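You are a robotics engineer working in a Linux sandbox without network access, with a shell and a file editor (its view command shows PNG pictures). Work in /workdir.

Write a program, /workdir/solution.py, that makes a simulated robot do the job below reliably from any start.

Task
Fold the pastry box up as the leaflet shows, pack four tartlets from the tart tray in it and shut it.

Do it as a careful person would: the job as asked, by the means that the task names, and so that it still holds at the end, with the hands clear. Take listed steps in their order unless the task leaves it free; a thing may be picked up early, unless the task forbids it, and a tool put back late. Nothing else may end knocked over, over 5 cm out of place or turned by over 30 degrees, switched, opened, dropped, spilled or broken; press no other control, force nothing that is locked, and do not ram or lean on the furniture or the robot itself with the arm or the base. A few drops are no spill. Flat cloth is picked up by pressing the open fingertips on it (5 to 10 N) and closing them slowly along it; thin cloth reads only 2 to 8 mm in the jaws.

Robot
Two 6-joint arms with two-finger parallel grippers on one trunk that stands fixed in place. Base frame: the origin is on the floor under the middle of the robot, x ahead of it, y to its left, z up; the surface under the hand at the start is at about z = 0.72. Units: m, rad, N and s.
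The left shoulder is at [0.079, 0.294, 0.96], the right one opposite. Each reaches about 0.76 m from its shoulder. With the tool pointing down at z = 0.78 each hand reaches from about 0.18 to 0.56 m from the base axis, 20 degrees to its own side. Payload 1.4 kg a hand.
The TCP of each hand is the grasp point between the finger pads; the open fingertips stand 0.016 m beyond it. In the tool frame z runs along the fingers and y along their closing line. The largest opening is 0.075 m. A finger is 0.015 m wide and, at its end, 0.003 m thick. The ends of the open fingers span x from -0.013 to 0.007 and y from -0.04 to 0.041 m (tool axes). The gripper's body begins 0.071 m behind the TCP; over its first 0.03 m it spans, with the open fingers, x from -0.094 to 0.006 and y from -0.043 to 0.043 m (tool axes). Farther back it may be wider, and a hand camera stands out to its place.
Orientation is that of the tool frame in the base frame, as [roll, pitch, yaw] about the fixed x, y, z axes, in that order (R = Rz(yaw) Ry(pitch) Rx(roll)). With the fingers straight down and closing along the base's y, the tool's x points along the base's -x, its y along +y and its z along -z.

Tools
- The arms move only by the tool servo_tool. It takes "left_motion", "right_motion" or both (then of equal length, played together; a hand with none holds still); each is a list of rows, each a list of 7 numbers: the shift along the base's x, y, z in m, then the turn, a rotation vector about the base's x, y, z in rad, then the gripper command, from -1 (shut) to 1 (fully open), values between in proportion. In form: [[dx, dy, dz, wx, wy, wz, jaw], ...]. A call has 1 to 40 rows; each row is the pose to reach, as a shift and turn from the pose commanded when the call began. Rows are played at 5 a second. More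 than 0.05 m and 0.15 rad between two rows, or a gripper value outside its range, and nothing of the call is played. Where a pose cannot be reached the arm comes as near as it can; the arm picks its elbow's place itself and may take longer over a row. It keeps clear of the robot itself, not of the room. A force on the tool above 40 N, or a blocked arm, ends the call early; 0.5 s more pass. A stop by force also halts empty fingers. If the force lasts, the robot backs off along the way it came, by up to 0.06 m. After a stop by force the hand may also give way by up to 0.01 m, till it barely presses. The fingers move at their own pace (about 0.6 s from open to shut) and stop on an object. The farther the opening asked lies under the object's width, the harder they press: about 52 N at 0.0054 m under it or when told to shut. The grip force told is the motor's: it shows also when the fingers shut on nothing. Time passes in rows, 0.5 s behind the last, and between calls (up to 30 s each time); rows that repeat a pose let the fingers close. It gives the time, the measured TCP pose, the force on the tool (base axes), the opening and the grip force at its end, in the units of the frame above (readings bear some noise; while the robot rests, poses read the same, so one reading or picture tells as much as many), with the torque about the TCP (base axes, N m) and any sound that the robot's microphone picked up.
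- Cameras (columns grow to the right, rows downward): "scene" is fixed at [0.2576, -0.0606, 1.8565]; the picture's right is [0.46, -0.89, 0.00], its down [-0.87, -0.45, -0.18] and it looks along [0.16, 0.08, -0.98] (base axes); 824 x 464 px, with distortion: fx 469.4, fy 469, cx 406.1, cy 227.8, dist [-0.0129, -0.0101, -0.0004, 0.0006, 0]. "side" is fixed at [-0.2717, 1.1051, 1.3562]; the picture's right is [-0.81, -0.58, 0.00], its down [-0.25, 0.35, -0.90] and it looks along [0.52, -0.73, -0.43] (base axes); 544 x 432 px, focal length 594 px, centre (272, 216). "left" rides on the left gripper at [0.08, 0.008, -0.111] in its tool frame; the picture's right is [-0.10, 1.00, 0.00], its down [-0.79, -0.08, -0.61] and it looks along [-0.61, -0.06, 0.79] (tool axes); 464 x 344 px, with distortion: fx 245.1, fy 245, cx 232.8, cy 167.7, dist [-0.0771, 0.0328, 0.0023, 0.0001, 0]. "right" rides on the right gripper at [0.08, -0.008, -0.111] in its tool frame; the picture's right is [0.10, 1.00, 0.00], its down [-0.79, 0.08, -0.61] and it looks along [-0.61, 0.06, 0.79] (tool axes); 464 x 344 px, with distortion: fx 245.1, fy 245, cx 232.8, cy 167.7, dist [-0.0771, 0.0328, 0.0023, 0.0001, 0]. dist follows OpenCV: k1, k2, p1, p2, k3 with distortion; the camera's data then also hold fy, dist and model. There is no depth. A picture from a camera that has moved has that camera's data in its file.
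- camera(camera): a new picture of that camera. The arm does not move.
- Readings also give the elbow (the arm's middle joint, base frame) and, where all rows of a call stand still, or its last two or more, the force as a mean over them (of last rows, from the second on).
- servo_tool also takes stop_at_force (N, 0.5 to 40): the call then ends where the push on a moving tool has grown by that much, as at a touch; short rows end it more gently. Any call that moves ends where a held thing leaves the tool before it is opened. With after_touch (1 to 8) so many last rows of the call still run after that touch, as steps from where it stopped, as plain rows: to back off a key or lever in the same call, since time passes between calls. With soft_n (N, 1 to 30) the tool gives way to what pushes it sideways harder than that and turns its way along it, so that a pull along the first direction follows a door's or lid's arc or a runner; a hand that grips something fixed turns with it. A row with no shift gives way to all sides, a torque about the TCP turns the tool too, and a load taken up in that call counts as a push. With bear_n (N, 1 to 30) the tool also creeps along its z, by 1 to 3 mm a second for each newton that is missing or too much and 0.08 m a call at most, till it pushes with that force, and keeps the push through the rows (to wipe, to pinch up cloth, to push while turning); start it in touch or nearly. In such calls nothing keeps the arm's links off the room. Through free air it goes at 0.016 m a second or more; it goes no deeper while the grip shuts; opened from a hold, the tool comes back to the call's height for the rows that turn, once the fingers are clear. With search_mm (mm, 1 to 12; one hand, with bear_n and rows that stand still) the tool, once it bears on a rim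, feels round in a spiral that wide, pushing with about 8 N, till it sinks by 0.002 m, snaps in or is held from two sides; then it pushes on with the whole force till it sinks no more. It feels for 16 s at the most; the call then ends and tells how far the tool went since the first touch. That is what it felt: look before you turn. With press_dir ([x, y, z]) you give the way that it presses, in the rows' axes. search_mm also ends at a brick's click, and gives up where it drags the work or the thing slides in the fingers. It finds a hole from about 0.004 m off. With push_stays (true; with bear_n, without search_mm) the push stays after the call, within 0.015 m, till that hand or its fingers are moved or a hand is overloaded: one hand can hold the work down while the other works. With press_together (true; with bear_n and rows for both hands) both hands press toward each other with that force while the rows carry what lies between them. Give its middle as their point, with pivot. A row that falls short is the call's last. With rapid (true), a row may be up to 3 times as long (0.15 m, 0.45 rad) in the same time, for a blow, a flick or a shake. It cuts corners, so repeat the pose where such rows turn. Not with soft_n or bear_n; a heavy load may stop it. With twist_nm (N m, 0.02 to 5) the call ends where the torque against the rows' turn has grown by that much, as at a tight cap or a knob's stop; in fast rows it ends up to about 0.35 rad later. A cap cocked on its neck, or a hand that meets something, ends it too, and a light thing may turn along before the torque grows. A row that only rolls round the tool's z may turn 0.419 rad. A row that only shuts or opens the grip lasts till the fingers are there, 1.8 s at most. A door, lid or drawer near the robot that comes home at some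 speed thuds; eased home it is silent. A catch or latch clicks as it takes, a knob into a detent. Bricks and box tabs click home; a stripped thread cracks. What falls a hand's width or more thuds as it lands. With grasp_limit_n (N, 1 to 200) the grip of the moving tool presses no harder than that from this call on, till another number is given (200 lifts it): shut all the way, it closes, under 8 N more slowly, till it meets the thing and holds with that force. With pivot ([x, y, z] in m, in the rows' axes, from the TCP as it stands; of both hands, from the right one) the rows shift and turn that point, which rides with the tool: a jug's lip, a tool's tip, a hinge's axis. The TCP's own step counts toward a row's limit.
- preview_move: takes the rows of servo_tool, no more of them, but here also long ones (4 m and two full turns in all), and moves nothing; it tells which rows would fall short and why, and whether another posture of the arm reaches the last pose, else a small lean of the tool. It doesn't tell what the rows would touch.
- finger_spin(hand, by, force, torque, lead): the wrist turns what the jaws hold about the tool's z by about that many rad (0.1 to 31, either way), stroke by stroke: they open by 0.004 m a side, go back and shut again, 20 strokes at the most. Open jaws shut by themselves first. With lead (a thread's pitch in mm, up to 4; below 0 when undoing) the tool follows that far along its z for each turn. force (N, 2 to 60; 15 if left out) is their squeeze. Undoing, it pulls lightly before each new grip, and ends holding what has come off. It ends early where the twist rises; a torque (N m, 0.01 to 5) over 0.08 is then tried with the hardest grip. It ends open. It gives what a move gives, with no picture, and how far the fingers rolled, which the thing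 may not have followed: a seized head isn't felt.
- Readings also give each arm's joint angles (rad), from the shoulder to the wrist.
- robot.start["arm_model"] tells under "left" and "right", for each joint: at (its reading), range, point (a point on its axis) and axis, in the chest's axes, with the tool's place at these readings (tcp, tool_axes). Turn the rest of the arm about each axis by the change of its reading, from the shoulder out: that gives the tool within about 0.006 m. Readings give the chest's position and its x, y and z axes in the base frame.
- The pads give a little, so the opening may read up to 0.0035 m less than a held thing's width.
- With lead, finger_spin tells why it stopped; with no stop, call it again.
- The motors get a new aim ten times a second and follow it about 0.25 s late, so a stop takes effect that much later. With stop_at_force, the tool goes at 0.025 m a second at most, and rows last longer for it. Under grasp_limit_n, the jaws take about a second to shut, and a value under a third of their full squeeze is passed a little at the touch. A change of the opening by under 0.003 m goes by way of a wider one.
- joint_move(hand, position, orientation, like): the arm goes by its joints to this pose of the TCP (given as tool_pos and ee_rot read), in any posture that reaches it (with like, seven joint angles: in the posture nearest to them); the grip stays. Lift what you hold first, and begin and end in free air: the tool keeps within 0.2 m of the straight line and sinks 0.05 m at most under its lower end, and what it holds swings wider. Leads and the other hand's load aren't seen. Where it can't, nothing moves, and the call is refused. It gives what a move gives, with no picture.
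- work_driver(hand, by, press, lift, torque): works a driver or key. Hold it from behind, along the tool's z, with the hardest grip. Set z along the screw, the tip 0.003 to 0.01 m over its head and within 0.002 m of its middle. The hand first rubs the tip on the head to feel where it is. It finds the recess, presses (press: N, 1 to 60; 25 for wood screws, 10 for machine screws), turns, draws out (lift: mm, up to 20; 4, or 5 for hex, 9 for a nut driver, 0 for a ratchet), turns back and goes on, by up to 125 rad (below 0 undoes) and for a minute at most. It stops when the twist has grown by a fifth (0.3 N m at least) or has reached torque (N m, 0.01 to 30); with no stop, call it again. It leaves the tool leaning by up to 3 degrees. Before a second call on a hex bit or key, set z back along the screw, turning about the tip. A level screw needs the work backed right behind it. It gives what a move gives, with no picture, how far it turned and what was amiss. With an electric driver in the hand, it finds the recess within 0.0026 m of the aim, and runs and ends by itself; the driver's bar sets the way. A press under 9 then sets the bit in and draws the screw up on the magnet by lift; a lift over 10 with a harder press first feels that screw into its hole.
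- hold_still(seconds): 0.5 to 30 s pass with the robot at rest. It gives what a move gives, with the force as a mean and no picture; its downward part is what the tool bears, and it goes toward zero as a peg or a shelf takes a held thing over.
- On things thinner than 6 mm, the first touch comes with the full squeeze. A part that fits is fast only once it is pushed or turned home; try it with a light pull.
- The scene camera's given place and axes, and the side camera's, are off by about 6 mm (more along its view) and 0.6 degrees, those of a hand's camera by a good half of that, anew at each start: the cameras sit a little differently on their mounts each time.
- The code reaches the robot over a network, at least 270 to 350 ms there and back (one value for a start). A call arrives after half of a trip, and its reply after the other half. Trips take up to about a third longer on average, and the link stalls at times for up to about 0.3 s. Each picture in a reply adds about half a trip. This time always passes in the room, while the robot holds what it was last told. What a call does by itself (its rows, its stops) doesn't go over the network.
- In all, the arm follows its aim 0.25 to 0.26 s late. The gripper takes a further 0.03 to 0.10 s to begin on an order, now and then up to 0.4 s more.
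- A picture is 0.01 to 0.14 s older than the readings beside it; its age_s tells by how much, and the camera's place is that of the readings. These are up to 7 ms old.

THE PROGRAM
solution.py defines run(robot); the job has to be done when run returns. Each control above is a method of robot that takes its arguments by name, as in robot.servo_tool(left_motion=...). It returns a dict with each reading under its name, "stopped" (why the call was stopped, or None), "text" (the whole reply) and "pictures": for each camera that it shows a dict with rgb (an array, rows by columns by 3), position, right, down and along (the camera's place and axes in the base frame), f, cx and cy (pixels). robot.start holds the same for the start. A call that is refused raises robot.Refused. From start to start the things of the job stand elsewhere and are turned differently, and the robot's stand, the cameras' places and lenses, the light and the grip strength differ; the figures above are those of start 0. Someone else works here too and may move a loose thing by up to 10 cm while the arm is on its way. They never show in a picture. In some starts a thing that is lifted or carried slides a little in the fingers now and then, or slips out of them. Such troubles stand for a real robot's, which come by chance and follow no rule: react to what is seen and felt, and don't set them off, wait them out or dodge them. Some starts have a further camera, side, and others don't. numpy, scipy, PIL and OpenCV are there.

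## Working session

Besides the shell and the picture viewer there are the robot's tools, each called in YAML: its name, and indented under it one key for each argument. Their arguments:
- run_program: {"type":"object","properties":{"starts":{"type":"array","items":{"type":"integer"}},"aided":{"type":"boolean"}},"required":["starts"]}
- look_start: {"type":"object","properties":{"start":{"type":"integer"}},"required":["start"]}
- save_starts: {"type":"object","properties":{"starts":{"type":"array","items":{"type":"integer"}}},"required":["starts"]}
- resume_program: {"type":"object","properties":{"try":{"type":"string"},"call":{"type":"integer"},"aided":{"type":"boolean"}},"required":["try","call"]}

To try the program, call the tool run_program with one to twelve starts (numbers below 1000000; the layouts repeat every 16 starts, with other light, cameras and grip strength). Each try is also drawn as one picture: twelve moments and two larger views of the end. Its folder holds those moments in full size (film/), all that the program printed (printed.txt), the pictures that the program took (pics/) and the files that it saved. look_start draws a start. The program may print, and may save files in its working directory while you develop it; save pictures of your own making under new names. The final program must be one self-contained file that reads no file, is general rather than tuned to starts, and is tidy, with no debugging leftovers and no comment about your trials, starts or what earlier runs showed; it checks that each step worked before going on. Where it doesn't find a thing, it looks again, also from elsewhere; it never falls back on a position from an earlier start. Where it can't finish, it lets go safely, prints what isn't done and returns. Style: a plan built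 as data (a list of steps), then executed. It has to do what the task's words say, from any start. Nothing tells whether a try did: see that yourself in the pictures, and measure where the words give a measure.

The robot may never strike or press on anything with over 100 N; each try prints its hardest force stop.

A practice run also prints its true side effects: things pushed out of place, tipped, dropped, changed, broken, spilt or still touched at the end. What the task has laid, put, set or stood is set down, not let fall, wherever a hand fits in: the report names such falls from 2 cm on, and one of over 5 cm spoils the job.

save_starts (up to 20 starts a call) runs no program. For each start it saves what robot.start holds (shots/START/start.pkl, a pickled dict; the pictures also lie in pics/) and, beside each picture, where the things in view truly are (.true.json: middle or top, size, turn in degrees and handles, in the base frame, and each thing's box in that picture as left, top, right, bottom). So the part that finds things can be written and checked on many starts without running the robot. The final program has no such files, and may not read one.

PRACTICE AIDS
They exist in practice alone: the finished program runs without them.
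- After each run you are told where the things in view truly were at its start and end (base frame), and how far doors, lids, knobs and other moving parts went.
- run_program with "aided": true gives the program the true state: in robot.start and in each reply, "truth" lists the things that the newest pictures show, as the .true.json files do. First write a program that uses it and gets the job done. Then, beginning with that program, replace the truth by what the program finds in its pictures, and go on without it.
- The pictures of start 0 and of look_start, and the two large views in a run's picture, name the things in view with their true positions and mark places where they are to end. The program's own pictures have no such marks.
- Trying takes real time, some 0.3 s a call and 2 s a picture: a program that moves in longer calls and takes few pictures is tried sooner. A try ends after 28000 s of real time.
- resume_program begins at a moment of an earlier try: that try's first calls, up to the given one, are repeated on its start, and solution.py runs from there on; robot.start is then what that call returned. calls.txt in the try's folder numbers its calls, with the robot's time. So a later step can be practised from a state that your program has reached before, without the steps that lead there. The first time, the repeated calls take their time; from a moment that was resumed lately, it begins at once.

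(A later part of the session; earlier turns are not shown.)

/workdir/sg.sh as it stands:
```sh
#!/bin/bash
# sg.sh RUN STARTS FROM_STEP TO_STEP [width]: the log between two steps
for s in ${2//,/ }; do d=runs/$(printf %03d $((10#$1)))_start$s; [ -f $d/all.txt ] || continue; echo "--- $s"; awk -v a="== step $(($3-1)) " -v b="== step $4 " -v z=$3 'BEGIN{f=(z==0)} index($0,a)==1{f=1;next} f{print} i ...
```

```bash
cd /workdir && DROP='RBE|LBE' NOBOX=1 PAT='^[0-9]+ (see|aim|press|sque|open|held|turned|clamped|back|pinned)|choose|!!' N=27 ./sg.sh 96 16,17,18,19 13 13 125
```

```text
--- 16
choose left 125 20 12 -30 1 slack 5
207 see 0.81  RS79 LS79 RFE73 LFE71 FW28 
212 clamped | l 12 -117 25 F -3 4 3 w2 g52  RS79 LS79 RFE73 LFE71 FW35 WT10 
213 turned | l 13 -120 6 F -3 1 13 w2 g52  t1 RS79 LS78 RFE73 LFE72 FW2 WT116 IW8 
214 held | l 13 -120 6 F -0 -0 12 w2 g52  t1 RS79 LS78 RFE73 LFE72 FW2 WT116 IW8 
215 back | l 12 -118 17 F -2 1 -1 w2 g52  RS79 LS78 RFE73 LFE72 FW15 WT79 IW2 
217 see 0.93 FW=14~3 WT=63~8 IW=8~9  RS79 LS78 RFE73 LFE72 FW15 WT68 IW1 
choose left 180 30 -85 slack 20
219 see 0.81  RS79 LS78 RFE73 LFE72 FW15 WT68 IW1 
220 pinned | l 0 40 0 F -1 -0 26 w0 g38  RS79 LS78 RFE73 LFE72 FW15 WT68 
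choose right 180 30 slack 10
222 see 0.71  RS79 LS78 RFE73 LFE72 FW15 WT68 IW1 
226 aim -127 4 has 3 -125 7 | r 1 -101 27 F -2 -4 4 w61  RS79 LS78 RFE73 LFE72 FW15 WT68 IW1 
 !! 227 stopped in row 3 (right hand): the force on the tool passed its limit at 40 N (the reading
230 aim -109 21 has -1 -110 21 | r -2 -86 40 F 2 -2 -2 w61  RS79 LS78 RFE73 LFE72 FW38 WT68 IW1 
235 aim -91 31 has -1 -96 18 | r -2 -72 38 F -0 -8 -0 w62 g3  RS78 LS76 RFE77 LFE76 FW51 WT68 IW1 
239 aim -91 31 has -3 -94 9 | r -4 -79 20 F 0 -1 -0 w37  RS78 LS75 RFE75 LFE72 FW46 WT59 
243 aim -91 31 has -3 -113 7 | r -3 -97 12 F -2 -1 3 w33  RS77 LS75 RFE74 LFE72 FW33 WT59 
247 aim -91 30 has -4 -118 6 | r -5 -102 7 F 0 -1 1 w30  RS77 LS75 RFE74 LFE72 FW33 WT59 
248 press 7 has -4 -114 10 | r -5 -99 8 F -3 -9 8 w30  RS77 LS75 RFE74 LFE72 FW44 WT61 
249 squeezed | r -0 -89 18 F 1 -1 6 w5 g15  RS77 LS74 RFE88 LFE88 FW85 WT20 IW-7 
250 opened | r -1 -96 11 F -1 -4 4 w28  RS77 LS74 RFE78 LFE76 FW54 WT46 
251 press 10 has -2 -112 9 | r -2 -98 7 F -0 -5 9 w28  RS77 LS74 RFE76 LFE73 FW50 WT53 
252 squeezed | r 0 -87 19 F -0 -1 4 w2 g15  RS76 LS73 RFE90 LFE90 FW90 WT8 IW-4 
253 opened | r -0 -92 14 F -1 -4 3 w28 g2  RS76 LS73 RFE80 LFE79 FW62 WT32 IW-1 
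254 press 13 has -2 -113 9 | r -3 -98 7 F 1 -3 10 w28  RS76 LS73 RFE75 LFE73 FW49 WT46 
255 squeezed | r -0 -87 19 F -2 -1 5 w2 g12  RS76 LS73 RFE90 LFE90 FW90 WT6 IW-3 
--- 17
choose left 125 10 20 -40 1 slack 5
308 see 0.72  RS78 LS83 RFE73 LFE71 FW29 
313 clamped | l 21 -120 23 F -1 5 1 w2 g57  RS78 LS81 RFE73 LFE71 FW32 WT6 IW2 
314 turned | l 22 -123 13 F -5 2 16 w2 g57  t1 RS78 LS79 RFE73 LFE69 FW14 WT106 IW6 BW-1 
315 held | l 23 -123 13 F -2 1 12 w2 g57  t1 RS78 LS79 RFE73 LFE69 FW14 WT106 IW6 BW-1 
316 back | l 24 -124 23 F 0 2 -1 w2 g57  RS78 LS79 RFE73 LFE69 FW25 WT72 IW2 BW-1 
318 see 0.75 LBE=80~15 FW=24~3 WT=61~8 IW=3~8  RS78 LS79 RFE73 LFE69 FW25 WT62 IW2 BW-1 
choose left 181 30 -74 slack 20
320 see 0.57 RBE=76~9 LBE=80~15  RS78 LS79 RFE73 LFE69 FW25 WT62 IW2 BW-1 
321 pinned | l -0 39 -2 F 1 -1 24 w0 g44  RS78 LS79 RFE73 LFE69 FW25 WT62 LID2 
choose right 180 10 slack 10
323 see 0.77 RBE=76~9 LBE=80~15  RS78 LS79 RFE73 LFE69 FW25 WT62 IW1 
325 aim -126 9 has 0 -125 10 | r -1 -102 30 F -0 0 0 w62  RS78 LS79 RFE73 LFE69 FW25 WT62 IW1 
329 aim -107 23 has -1 -108 23 | r -2 -84 43 F 4 2 -5 w62  RS77 LS76 RFE73 LFE72 FW44 WT62 IW1 
332 aim -91 31 has -1 -91 32 | r -2 -67 52 F 0 -4 -2 w62 g2  RS77 LS75 RFE86 LFE86 FW78 WT61 IW1 
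335 aim -91 31 has -0 -90 32 | r -1 -75 44 F 1 -0 0 w38  RS77 LS77 RFE92 LFE92 FW84 WT58 IW6 
338 aim -91 31 has -0 -91 33 | r -1 -75 38 F -2 -2 8 w33 g3  RS80 LS80 RFE94 LFE94 FW86 WT63 IW16 
339 aim -91 30 has -0 -89 30 | r -2 -74 31 F -4 -2 9 w29 g2  RS87 LS87 RFE101 LFE102 FW91 WT79 IW19 
340 press 7 has 0 -89 29 | r -1 -75 28 F -1 -1 6 w28  RS90 LS90 RFE92 LFE92 FW89 WT95 IW15 
341 press 10 has 0 -91 12 | r -1 -76 11 F -2 -1 4 w28  RS90 LS90 RFE90 LFE90 FW89 WT98 IW44 
342 press 13 has -1 -88 0 | r -2 -73 0 F 2 3 6 w28 g11  RS90 LS90 RFE89 LFE89 FW88 WT97 IW49 
343 squeezed | r -2 -82 1 F 2 3 -2 w8 g57  RS88 LS88 RFE90 LFE90 FW90 WT70 IW110 
344 opened | r -2 -84 3 F 1 1 -0 w28  RS88 LS88 RFE90 LFE90 FW90 WT70 IW108 
345 press 16 has -4 -99 0 | r -5 -85 -0 F -1 -3 8 w28  RS88 LS88 RFE90 LFE90 FW90 WT70 IW108 
346 squeezed | r -2 -83 1 F 2 2 -2 w8 g17  RS88 LS88 RFE90 LFE90 FW90 WT70 IW110 
347 opened | r -3 -83 2 F 1 1 -1 w28  RS88 LS88 RFE89 LFE89 FW89 WT76 IW102 
348 press 19 has -4 -97 0 | r -5 -82 -0 F -2 -2 10 w27  RS88 LS88 RFE89 LFE89 FW89 WT78 IW101 
--- 18
choose left 125 20 12 -30 1 slack 6
224 see 0.86  RS79 LS76 RFE74 LFE73 FW28 WT1 IW1 
227 clamped | l 12 -116 25 F -3 5 1 w2 g53  RS79 LS76 RFE74 LFE72 FW37 WT10 
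228 turned | l 13 -120 8 F -2 2 14 w1 g54  t1 RS78 LS76 RFE75 LFE72 FW6 WT113 IW7 
229 held | l 13 -120 8 F -2 1 14 w1 g53  t1 RS78 LS76 RFE75 LFE72 FW6 WT113 IW7 
230 back | l 13 -119 16 F -3 1 1 w1 g54  RS78 LS76 RFE75 LFE72 FW16 WT78 IW2 
232 see 0.90 FW=14~3 WT=61~9 IW=8~9  RS78 LS76 RFE75 LFE72 FW16 WT66 IW1 
choose left 182 30 -78 slack 20
234 see 0.83  RS78 LS76 RFE75 LFE72 FW16 IW1 
235 pinned | l 1 42 0 F -2 1 27 w0 g37  RS78 LS76 RFE75 LFE72 FW16 WT66 
choose right 180 20 slack 12
237 see 0.64  RS78 LS76 RFE75 LFE72 FW16 WT66 IW1 
239 aim -127 4 has 0 -127 5 | r -1 -103 25 F -2 -2 2 w61  RS78 LS76 RFE75 LFE72 FW16 WT66 IW1 
243 aim -110 21 has 1 -110 20 | r -0 -86 40 F 2 -0 -3 w62  RS78 LS76 RFE75 LFE72 FW41 WT66 IW1 
246 aim -91 31 has 1 -92 30 | r -0 -68 50 F -0 -6 -1 w62 g3  RS78 LS75 RFE89 LFE94 FW82 WT62 IW1 
249 aim -91 31 has -1 -89 31 | r -2 -74 42 F -0 -3 1 w39  RS80 LS78 RFE104 LFE108 FW92 WT61 IW4 
253 aim -91 31 has -3 -91 32 | r -4 -75 38 F -4 -7 11 w33 g2  RS84 LS84 RFE104 LFE112 FW91 WT74 IW10 
257 aim -91 30 has -1 -91 34 | r -2 -76 34 F -5 -7 18 w31 g2  RS88 LS90 RFE103 LFE112 FW91 WT79 IW22 
258 press 7 has -0 -93 6 | r -1 -79 5 F -1 -1 6 w27  RS89 LS89 RFE89 LFE89 FW88 WT94 IW60 
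259 squeezed | r -1 -84 5 F -1 -4 8 w8 g44  RS89 LS88 RFE90 LFE90 FW90 WT70 IW111 
260 opened | r 5 -75 5 F -2 -3 5 w28  RS88 LS86 RFE89 LFE89 FW87 WT72 IW76 
261 press 10 has 6 -91 6 | r 4 -76 5 F 1 2 5 w28  RS88 LS86 RFE89 LFE89 FW87 WT72 IW76 
262 squeezed | r 4 -84 6 F 2 0 1 w8 g53  RS88 LS88 RFE90 LFE90 FW90 WT69 IW111 
263 opened | r 3 -80 6 F 1 2 0 w28  RS88 LS87 RFE89 LFE89 FW87 WT73 IW83 
264 press 13 has 2 -93 5 | r 0 -78 4 F -1 -4 7 w27  RS87 LS87 RFE89 LFE89 FW87 WT73 IW80 
265 squeezed | r 1 -84 6 F 1 1 0 w8 g25  RS88 LS88 RFE90 LFE90 FW90 WT71 IW109 
266 opened | r 0 -85 6 F 1 -1 1 w27  RS88 LS88 RFE89 LFE89 FW89 WT79 IW100 
--- 19
choose left 125 10 20 -40 1 slack 5
193 see 0.86  RS78 LS80 RFE73 LFE70 FW29 
198 clamped | l 21 -120 25 F -0 -0 -0 w2 g52  RS78 LS80 RFE73 LFE70 FW33 WT6 IW1 
199 turned | l 21 -119 9 F -3 2 14 w2 g53  t1 RS78 LS78 RFE73 LFE70 FW10 WT110 IW5 BW-1 
200 held | l 21 -119 9 F -2 1 12 w2 g52  t1 RS78 LS78 RFE73 LFE70 FW10 WT110 IW5 BW-1 
201 back | l 23 -122 21 F -0 -0 0 w2 g52  RS78 LS78 RFE73 LFE70 FW22 WT74 IW2 
203 see 0.89 RBE=73~9 FW=21~3 WT=62~9 IW=4~9  RS78 LS78 RFE73 LFE70 FW22 WT64 IW1 
choose left 182 30 -73 slack 20
205 see 0.69 RBE=72~9  RS78 LS78 RFE73 LFE70 FW22 WT64 IW1 
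206 pinned | l -2 42 -3 F -1 -1 26 w0 g40  RS78 LS78 RFE73 LFE70 FW22 WT64 
choose right 180 10 slack 12
208 see 0.68 RBE=73~9  RS78 LS78 RFE73 LFE70 FW22 WT64 IW1 
210 aim -126 8 has 1 -125 8 | r -0 -101 28 F -0 -1 0 w62  RS78 LS78 RFE73 LFE70 FW22 WT64 IW1 
214 aim -108 23 has 0 -109 20 | r -1 -85 40 F 0 -1 -5 w61  RS78 LS76 RFE73 LFE72 FW43 WT64 IW1 
217 aim -91 31 has -1 -92 31 | r -2 -68 51 F -2 -5 -4 w62 g3  RS77 LS75 RFE87 LFE90 FW80 WT61 IW1 
221 aim -91 31 has -1 -89 32 | r -2 -74 44 F -0 -2 -0 w38  RS79 LS78 RFE102 LFE104 FW90 WT60 IW4 
225 aim -91 31 has -0 -90 32 | r -1 -74 37 F -1 -1 8 w33 g3  RS84 LS83 RFE105 LFE110 FW92 WT71 IW8 
229 aim -91 30 has 1 -90 33 | r -0 -74 34 F -0 -0 13 w30 g5  RS86 LS87 RFE102 LFE106 FW91 WT73 IW28 
230 press 7 has 1 -88 33 | r -0 -74 32 F -1 -3 13 w30 g9  RS87 LS89 RFE101 LFE105 FW91 WT72 IW37 
231 press 10 has 1 -90 4 | r -0 -76 3 F 3 4 7 w28  RS90 LS90 RFE92 LFE91 FW91 WT98 IW50 
232 squeezed | r -1 -83 4 F 0 -2 4 w8 g52  RS88 LS88 RFE90 LFE90 FW90 WT71 IW109 
233 opened | r 1 -85 4 F -1 -0 2 w27  RS88 LS88 RFE89 LFE89 FW89 WT80 IW98 
 !! 234 heard: click, click
234 press 13 has 2 -99 4 | r 0 -85 3 F -0 -2 7 w27  RS88 LS88 RFE89 LFE89 FW89 WT81 IW98 heard: click, click
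235 squeezed | r 1 -83 4 F 1 0 -1 w8 g51  RS88 LS88 RFE89 LFE89 FW90 WT82 IW99 
236 opened | r 0 -84 4 F 0 -1 0 w27  RS88 LS88 RFE89 LFE89 FW89 WT82 IW97 
238 see 0.78 RFE=72~2 LFE=67~15 RBE=73~9 FW=90~3 WT=83~15 IW=97~15  RS88 LS88 RFE89 LFE89 FW89 WT82 IW97 
```

```bash
cd /workdir && DROP='RBE|LBE' NOBOX=1 PAT='^[0-9]+ (see|aim|press|sque|open|held|turned|clamped|back|pinned)|choose|!!' N=30 ./sg.sh 96 22,25,27,30,31 13 13 125
```

```text
--- 22
choose left 125 10 20 -40 1 slack 5
182 see 0.81  RS78 LS78 RFE72 LFE68 FW28 
187 clamped | l 21 -118 24 F -1 4 1 w2 g58  RS78 LS78 RFE72 LFE68 FW35 WT3 IW-1 
188 turned | l 50 -114 29 F 2 3 12 w2 g59  RS57 LS57 RFE154 LFE154 FW113 WT14 IW-2 
189 held | l 50 -112 27 F -0 5 15 w2 g59  RS49 LS49 RFE158 LFE157 FW119 WT7 IW-2 
190 back | l 42 -132 39 F -0 -0 2 w2 g59  t3 RS63 LS61 RFE107 LFE105 FW97 WT3 IW-1 
192 see 0.51 RS=85~1 LS=78~1 RFE=52~4 LFE=68~15 RBE=74~9 FW=18~5 WT=62~10 IW=-3~11  RS70 LS65 RFE93 LFE92 FW74 WT2 IW1 
choose left 183 30 -74 slack 20
194 see 0.36 RS=85~1 LS=78~1 RFE=52~4 LFE=68~15 RBE=74~9 FW=18~5 WT=62~10  RS70 LS65 RFE93 LFE92 FW68 WT2 IW1 
 !! 194 roll the inner wall over the ears and lock it failed: the box is not where it was
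choose left 0 slack 41
198 see 0.55 RS=85~1 LS=78~1 RFE=51~4 LFE=68~14 RBE=74~9 FW=18~4 WT=61~9  RS70 LS65 RFE93 LFE92 FW68 WT2 IW1 
choose left 184 30 -76 slack 20
200 see 0.37 RS=85~1 LS=78~1 RFE=51~4 LFE=68~14 RBE=74~9 FW=18~4 WT=61~9  RS70 LS65 RFE93 LFE92 FW68 WT2 IW1 
201 pinned | l -3 40 -4 F -1 -1 23 w0 g45  RS70 LS65 RFE93 LFE92 FW68 WT2 IW1 
choose right 180 10 slack 7
203 see 0.49 RS=85~1 LS=78~1 RFE=51~4 LFE=68~14 RBE=74~9 FW=18~4 WT=61~9  RS70 LS65 RFE93 LFE92 FW68 WT2 IW1 
204 aim -127 6 has -1 -127 7 | r -2 -103 28 F -3 -3 2 w62  RS70 LS65 RFE93 LFE92 FW68 WT2 IW1 
207 aim -108 22 has 0 -107 23 | r -1 -84 43 F 2 1 -1 w62  RS70 LS65 RFE93 LFE92 FW68 WT2 IW1 
212 aim -91 31 has -0 -91 31 | r -1 -67 52 F -0 -1 1 w62  RS70 LS65 RFE93 LFE92 FW77 WT2 IW1 
216 aim -91 31 has 0 -91 30 | r -1 -76 41 F 3 2 -2 w38  RS70 LS65 RFE93 LFE92 FW72 
220 aim -91 31 has 1 -100 20 | r -0 -85 26 F 1 -1 0 w32  RS70 LS65 RFE93 LFE92 FW68 
224 aim -91 30 has -0 -108 10 | r -1 -92 10 F 0 -0 0 w29  RS70 LS65 RFE93 LFE92 FW68 
225 press 7 has 0 -97 3 | r -1 -83 2 F -1 -2 3 w28  RS70 LS65 RFE93 LFE92 FW76 WT2 
226 squeezed | r -0 -80 3 F 1 1 -2 w2 g59  RS70 LS65 RFE93 LFE92 FW89 WT2 IW1 
227 opened | r -1 -83 3 F 0 1 -0 w27  RS70 LS65 RFE93 LFE92 FW74 WT2 IW2 
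228 press 10 has -1 -97 3 | r -2 -83 2 F -1 -3 7 w27  RS70 LS65 RFE93 LFE92 FW75 WT2 IW2 
229 squeezed | r -0 -80 3 F 2 3 -1 w2 g59  RS70 LS65 RFE93 LFE92 FW89 WT2 IW2 
230 opened | r -1 -82 3 F 0 1 0 w28  RS70 LS65 RFE93 LFE92 FW75 WT2 IW2 
231 press 13 has -1 -97 2 | r -2 -82 1 F -2 -3 7 w27  RS70 LS65 RFE93 LFE92 FW76 WT2 IW2 
--- 25
choose left 125 10 20 -40 1 slack 5
246 see 0.82  RS78 LS80 RFE73 LFE70 FW33 
251 clamped | l 22 -119 28 F 1 -3 -0 w2 g56  RS78 LS79 RFE73 LFE70 FW35 WT6 IW3 
252 turned | l 22 -118 9 F -3 0 15 w2 g56  t1 RS78 LS79 RFE73 LFE69 FW9 WT110 IW7 BW-1 
253 held | l 22 -118 9 F -2 0 12 w2 g56  t1 RS78 LS79 RFE73 LFE69 FW9 WT110 IW7 BW-1 
254 back | l 23 -119 21 F -0 1 -1 w2 g56  t1 RS78 LS79 RFE73 LFE69 FW19 WT76 IW2 
256 see 0.91 FW=19~3 WT=61~9 IW=5~9  RS78 LS79 RFE73 LFE69 FW20 WT64 IW1 
choose left 182 30 -74 slack 20
258 see 0.77  RS78 LS79 RFE73 LFE69 FW20 WT64 IW1 
259 pinned | l -1 40 -3 F 1 -0 25 w0 g41  RS78 LS79 RFE73 LFE69 FW20 WT64 
choose right 180 10 slack 11
261 see 0.64  RS78 LS79 RFE73 LFE69 FW20 WT64 IW1 
263 aim -127 7 has 1 -128 6 | r -0 -104 26 F 2 0 -1 w61  RS78 LS79 RFE73 LFE69 FW20 WT64 IW1 
266 aim -108 22 has 1 -109 21 | r -0 -85 41 F 4 0 -4 w62 g2  RS78 LS76 RFE74 LFE72 FW44 WT64 IW1 
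270 aim -91 31 has 0 -91 30 | r -1 -67 50 F 1 -4 -3 w62 g3  RS78 LS74 RFE92 LFE97 FW85 WT59 IW1 
274 aim -91 31 has -2 -90 31 | r -3 -75 43 F 0 -2 0 w38  RS79 LS77 RFE102 LFE105 FW90 WT62 IW3 
278 aim -91 31 has -1 -92 31 | r -2 -76 36 F -3 -3 6 w33  RS84 LS83 RFE104 LFE111 FW92 WT72 IW11 
282 aim -91 30 has -1 -91 32 | r -2 -75 33 F -6 -5 12 w30 g4  RS90 LS91 RFE103 LFE111 FW91 WT87 IW11 
283 press 7 has -1 -89 33 | r -2 -75 32 F -3 -3 11 w30 g11  RS90 LS92 RFE98 LFE108 FW91 WT89 IW15 
284 press 10 has -1 -90 32 | r -2 -75 31 F -3 -4 14 w30 g10  RS90 LS92 RFE96 LFE107 FW91 WT89 IW16 
285 press 13 has 0 -91 31 | r -1 -77 30 F -3 -3 17 w29 g8  RS90 LS92 RFE94 LFE106 FW91 WT89 IW17 
286 press 16 has -0 -91 30 | r -1 -77 29 F -2 -1 17 w29 g8  RS90 LS92 RFE92 LFE104 FW91 WT89 IW20 
 !! 287 stopped in row 3 (right hand): the force on the tool passed its limit at 40 N (the reading
288 press 19 has 0 -88 6 | r -1 -74 5 F 5 5 0 w27 g9  RS90 LS90 RFE89 LFE89 FW88 WT97 IW52 
289 squeezed | r -0 -83 7 F -0 1 3 w8 g56  RS89 LS88 RFE90 LFE90 FW90 WT70 IW110 
290 opened | r -1 -84 4 F -1 0 -0 w27  RS89 LS88 RFE90 LFE90 FW90 WT70 IW108 
291 press 22 has -3 -98 2 | r -4 -83 1 F -1 -2 13 w27  RS89 LS88 RFE90 LFE90 FW90 WT70 IW108 
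292 squeezed | r -1 -83 4 F 0 2 2 w8 g36  RS88 LS87 RFE90 LFE90 FW90 WT70 IW111 
293 opened | r -2 -86 4 F 1 1 2 w27  RS88 LS88 RFE89 LFE89 FW89 WT78 IW100 
295 see 0.88 RFE=73~2 FW=86~2 WT=57~8 IW=30~12  RS88 LS88 RFE89 LFE89 FW89 WT80 IW99 
--- 27
choose left 125 10 20 -40 1 slack 5
325 see 0.91  RS78 LS83 RFE72 LFE72 FW32 WT1 
330 clamped | l 21 -116 27 F -0 0 -0 w2 g57  RS78 LS80 RFE72 LFE73 FW38 WT4 IW-1 
331 turned | l 56 -116 36 F -2 5 15 w3 g57  RS67 LS67 RFE152 LFE151 FW106 WT23 IW-2 
332 held | l 55 -114 35 F -1 6 15 w2 g58  RS63 LS63 RFE150 LFE149 FW108 WT20 IW-2 
333 back | l 45 -132 43 F -0 1 3 w2 g57  t4 RS67 LS65 RFE99 LFE98 FW94 WT7 IW-2 
335 see 0.50 RS=81~1 LS=83~1 RFE=67~14 LFE=68~14 FW=18~15 WT=65~15 IW=5~15  RS70 LS67 RFE88 LFE88 FW63 WT9 
 !! 335 roll the inner wall over the ears and lock it failed: the box is not where it was
choose left 0 slack 36
339 see 0.64 RS=81~1 LS=83~1 RFE=64~4 LFE=65~4 WT=40~9 IW=-17~12  RS70 LS67 RFE88 LFE88 FW62 WT9 
choose left 125 0 0 -15 1 slack 6
341 see 0.60 RS=81~1 LS=83~1 RFE=64~4 LFE=65~4 WT=41~9 IW=-19~10  RS70 LS67 RFE88 LFE88 FW62 WT9 
346 clamped | l 2 -113 35 F -3 3 8 w2 g57  RS70 LS67 RFE88 LFE88 FW66 WT30 
347 turned | l 3 -129 17 F -0 0 14 w2 g57  t1 RS70 LS67 RFE88 LFE88 FW25 WT98 IW5 
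348 held | l 3 -129 17 F 0 -1 12 w2 g57  t1 RS70 LS67 RFE88 LFE88 FW24 WT99 IW5 
349 back | l 1 -126 22 F -0 0 2 w2 g57  RS70 LS67 RFE88 LFE88 FW26 WT70 IW2 
351 see 0.89 RS=81~1 LS=83~1 RFE=64~4 LFE=65~4 FW=31~4 WT=62~9 IW=4~9  RS70 LS67 RFE88 LFE88 FW37 WT57 IW1 
choose left 184 30 -73 slack 20
353 see 0.78 RS=81~1 LS=83~1 RFE=64~4 LFE=65~4  RS70 LS67 RFE88 LFE88 FW37 WT57 IW1 
354 pinned | l -1 43 -2 F -0 -1 24 w0 g41  RS70 LS67 RFE88 LFE88 FW37 WT57 
choose right 180 10 slack 12
356 see 0.74 RS=81~1 LS=83~1 RFE=64~4 LFE=65~4  RS70 LS67 RFE88 LFE88 FW37 WT57 IW1 
358 aim -123 14 has -1 -123 14 | r -2 -99 34 F 1 -0 2 w61  RS70 LS67 RFE88 LFE88 FW37 WT57 IW1 
360 aim -105 25 has 1 -105 24 | r -0 -81 44 F 1 0 -2 w61  RS70 LS67 RFE88 LFE88 FW55 WT57 IW1 
365 aim -91 31 has -0 -93 30 | r -1 -69 50 F -2 -5 -2 w62 g2  RS71 LS67 RFE94 LFE95 FW83 WT54 IW1 
367 aim -91 31 has -0 -90 30 | r -1 -74 41 F 2 0 0 w38  RS76 LS74 RFE110 LFE113 FW92 WT61 IW2 
369 aim -91 31 has -0 -92 32 | r -1 -76 37 F -3 -2 6 w33  RS82 LS80 RFE116 LFE121 FW93 WT71 IW6 
373 aim -91 30 has 1 -90 37 | r -0 -75 38 F -1 -3 16 w30  RS85 LS84 RFE117 LFE123 FW92 WT74 IW14 
374 press 7 has 1 -87 39 | r -0 -72 38 F -4 -5 16 w28  RS87 LS87 RFE118 LFE124 FW92 WT78 IW12 
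375 press 10 has 2 -87 38 | r 0 -73 37 F 0 0 20 w28  RS88 LS88 RFE118 LFE125 FW92 WT80 IW12 
--- 30
choose left 125 10 20 -40 1 slack 5
181 see 0.84  RS78 LS81 RFE72 LFE71 FW28 WT1 
184 clamped | l 21 -120 24 F -3 3 2 w2 g51  RS78 LS81 RFE72 LFE71 FW31 WT6 IW3 
185 turned | l 24 -120 14 F -1 1 13 w2 g51  t1 RS78 LS80 RFE72 LFE71 FW14 WT101 IW11 BW-1 
186 held | l 24 -120 14 F -2 2 13 w2 g51  t1 RS78 LS80 RFE72 LFE71 FW14 WT102 IW9 BW-1 
187 back | l 23 -119 23 F -0 1 -1 w1 g51  t1 RS78 LS80 RFE72 LFE71 FW22 WT72 IW2 
189 see 0.91 RBE=77~6 FW=21~3 WT=61~9 IW=2~9  RS78 LS80 RFE72 LFE71 FW22 WT59 IW1 
choose left 182 30 -76 slack 20
191 see 0.58 RBE=77~6  RS78 LS80 RFE72 LFE71 FW22 WT59 IW1 
192 pinned | l -0 41 -0 F -2 -0 27 w0 g38  RS78 LS80 RFE72 LFE71 FW22 WT59 
choose right 180 10 slack 5
194 see 0.89 RBE=77~6  RS78 LS80 RFE72 LFE71 FW22 WT59 IW1 
196 aim -126 7 has 2 -126 8 | r -0 -102 28 F 1 1 -0 w61  RS78 LS80 RFE72 LFE71 FW22 WT59 IW1 
200 aim -108 23 has 1 -109 21 | r -0 -85 41 F 4 -0 -6 w61  RS77 LS77 RFE74 LFE74 FW45 WT59 IW1 
203 aim -91 31 has 1 -91 31 | r -0 -68 51 F 2 -5 -5 w62 g3  RS77 LS75 RFE91 LFE93 FW84 WT56 IW1 
207 aim -91 31 has -0 -89 32 | r -2 -74 44 F 0 -1 2 w39  RS78 LS77 RFE103 LFE104 FW92 WT54 IW4 
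211 aim -91 31 has 0 -91 33 | r -1 -75 39 F -1 -2 10 w34 g4  RS82 LS81 RFE106 LFE109 FW92 WT65 IW10 
215 aim -91 30 has -1 -90 34 | r -2 -75 34 F -1 -1 15 w30 g4  RS84 LS84 RFE104 LFE109 FW92 WT65 IW31 
216 press 7 has -1 -89 34 | r -2 -75 34 F -3 -2 16 w30 g11  RS84 LS85 RFE103 LFE107 FW91 WT61 IW43 
217 press 10 has -1 -90 33 | r -2 -76 32 F 0 -1 15 w29 g9  RS84 LS86 RFE102 LFE107 FW91 WT62 IW45 
 !! 218 stopped in row 3 (right hand): the force on the tool passed its limit at 40 N (the reading
219 press 13 has -2 -93 5 | r -4 -79 4 F 0 1 1 w28 g5  RS90 LS90 RFE89 LFE89 FW88 WT97 IW51 
220 squeezed | r -3 -87 3 F 1 1 1 w8 g51  RS89 LS88 RFE90 LFE90 FW90 WT70 IW110 
221 opened | r -1 -84 5 F -0 -0 1 w28  RS89 LS87 RFE89 LFE89 FW87 WT71 IW85 
222 press 16 has -2 -95 2 | r -3 -81 1 F -2 -3 9 w28  RS89 LS87 RFE89 LFE89 FW87 WT71 IW80 
223 squeezed | r -2 -87 3 F 1 0 2 w8 g51  RS88 LS88 RFE90 LFE90 FW90 WT70 IW110 
224 opened | r -1 -86 3 F -0 1 0 w28  RS88 LS87 RFE89 LFE89 FW88 WT71 IW91 
225 press 19 has -2 -99 2 | r -3 -85 1 F -0 -3 12 w27  RS88 LS87 RFE89 LFE89 FW88 WT72 IW88 
226 squeezed | r -2 -86 3 F 2 2 1 w8 g32  RS88 LS88 RFE90 LFE90 FW90 WT72 IW108 
227 opened | r -2 -90 4 F 0 0 1 w27  RS88 LS88 RFE89 LFE89 FW89 WT76 IW102 
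--- 31
choose left 125 10 20 -40 1 slack 5
209 see 0.85  RS78 LS81 RFE73 LFE69 FW29 WT1 
214 clamped | l 24 -120 27 F -0 1 -0 w2 g53  RS78 LS80 RFE73 LFE69 FW33 WT6 IW2 
215 turned | l 23 -122 14 F -5 4 18 w2 g53  t1 RS78 LS78 RFE73 LFE69 FW10 WT105 IW10 BW-1 
216 held | l 24 -123 15 F -3 1 14 w2 g53  t1 RS78 LS78 RFE73 LFE69 FW11 WT105 IW9 BW-1 
217 back | l 26 -124 24 F -2 2 -0 w2 g53  RS78 LS78 RFE73 LFE69 FW21 WT74 IW2 
219 see 0.91 FW=21~3 WT=62~9 IW=2~9  RS78 LS78 RFE73 LFE69 FW21 WT61 IW1 
choose left 181 30 -73 slack 20
221 see 0.71  RS78 LS78 RFE73 LFE69 FW21 WT61 IW1 
222 pinned | l -1 41 -1 F -1 -1 25 w0 g39  RS78 LS78 RFE73 LFE69 FW21 WT61 
choose right 180 10 slack 13
224 see 0.63  RS78 LS78 RFE72 LFE69 FW21 WT61 IW1 
226 aim -126 8 has 1 -126 8 | r -0 -102 28 F -1 -1 0 w61  RS78 LS78 RFE72 LFE69 FW21 WT61 IW1 
229 aim -108 23 has 0 -108 22 | r -0 -84 42 F 3 -1 -3 w62 g2  RS78 LS76 RFE73 LFE72 FW43 WT61 IW1 
232 aim -91 31 has -0 -90 31 | r -1 -66 51 F -3 -7 -0 w62 g2  RS77 LS74 RFE89 LFE93 FW83 WT58 IW1 
236 aim -91 31 has -0 -89 31 | r -2 -74 43 F 0 -1 1 w38  RS79 LS77 RFE97 LFE101 FW87 WT62 IW4 
238 aim -91 31 has -1 -90 32 | r -2 -74 38 F -1 -1 6 w33  RS83 LS81 RFE98 LFE107 FW88 WT72 IW9 
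241 aim -91 30 has 1 -90 31 | r -0 -74 32 F -2 -2 9 w29  RS90 LS92 RFE100 LFE110 FW91 WT89 IW13 
242 press 7 has 0 -86 33 | r -1 -72 33 F -1 -1 10 w29 g7  RS89 LS92 RFE91 LFE109 FW91 WT90 IW13 
243 press 10 has 1 -88 33 | r -0 -74 32 F -2 -1 11 w29 g7  RS89 LS92 RFE90 LFE108 FW91 WT90 IW14 
244 press 13 has 1 -88 32 | r -0 -74 31 F 0 2 14 w29 g6  RS89 LS92 RFE90 LFE106 FW91 WT90 IW14 
245 press 16 has 1 -89 31 | r -0 -74 30 F -1 -0 16 w29 g6  RS89 LS92 RFE90 LFE105 FW91 WT90 IW15 
246 press 19 has 1 -90 28 | r -0 -76 27 F 1 -1 19 w28 g3  RS89 LS92 RFE90 LFE103 FW90 WT89 IW24 
247 press 22 has -2 -94 1 | r -3 -80 1 F 1 2 13 w28  RS90 LS90 RFE90 LFE90 FW90 WT98 IW54 
248 squeezed | r -3 -82 4 F 1 1 2 w8 g35  RS89 LS88 RFE90 LFE90 FW90 WT70 IW110 
249 opened | r -0 -79 5 F -0 -1 1 w27  RS89 LS88 RFE90 LFE90 FW90 WT70 IW108 
251 see 0.86 RFE=72~2 LFE=80~2 FW=83~2 WT=60~8 IW=33~10  RS89 LS88 RFE90 LFE90 FW90 WT70 IW108 
 !! 251 roll the inner wall over the ears and lock it failed: the tabs did not click
choose left 0 slack 37
257 see 0.68 RFE=71~2 FW=82~2 IW=33~10  RS86 LS84 RFE84 LFE82 FW52 WT58 IW60 
```

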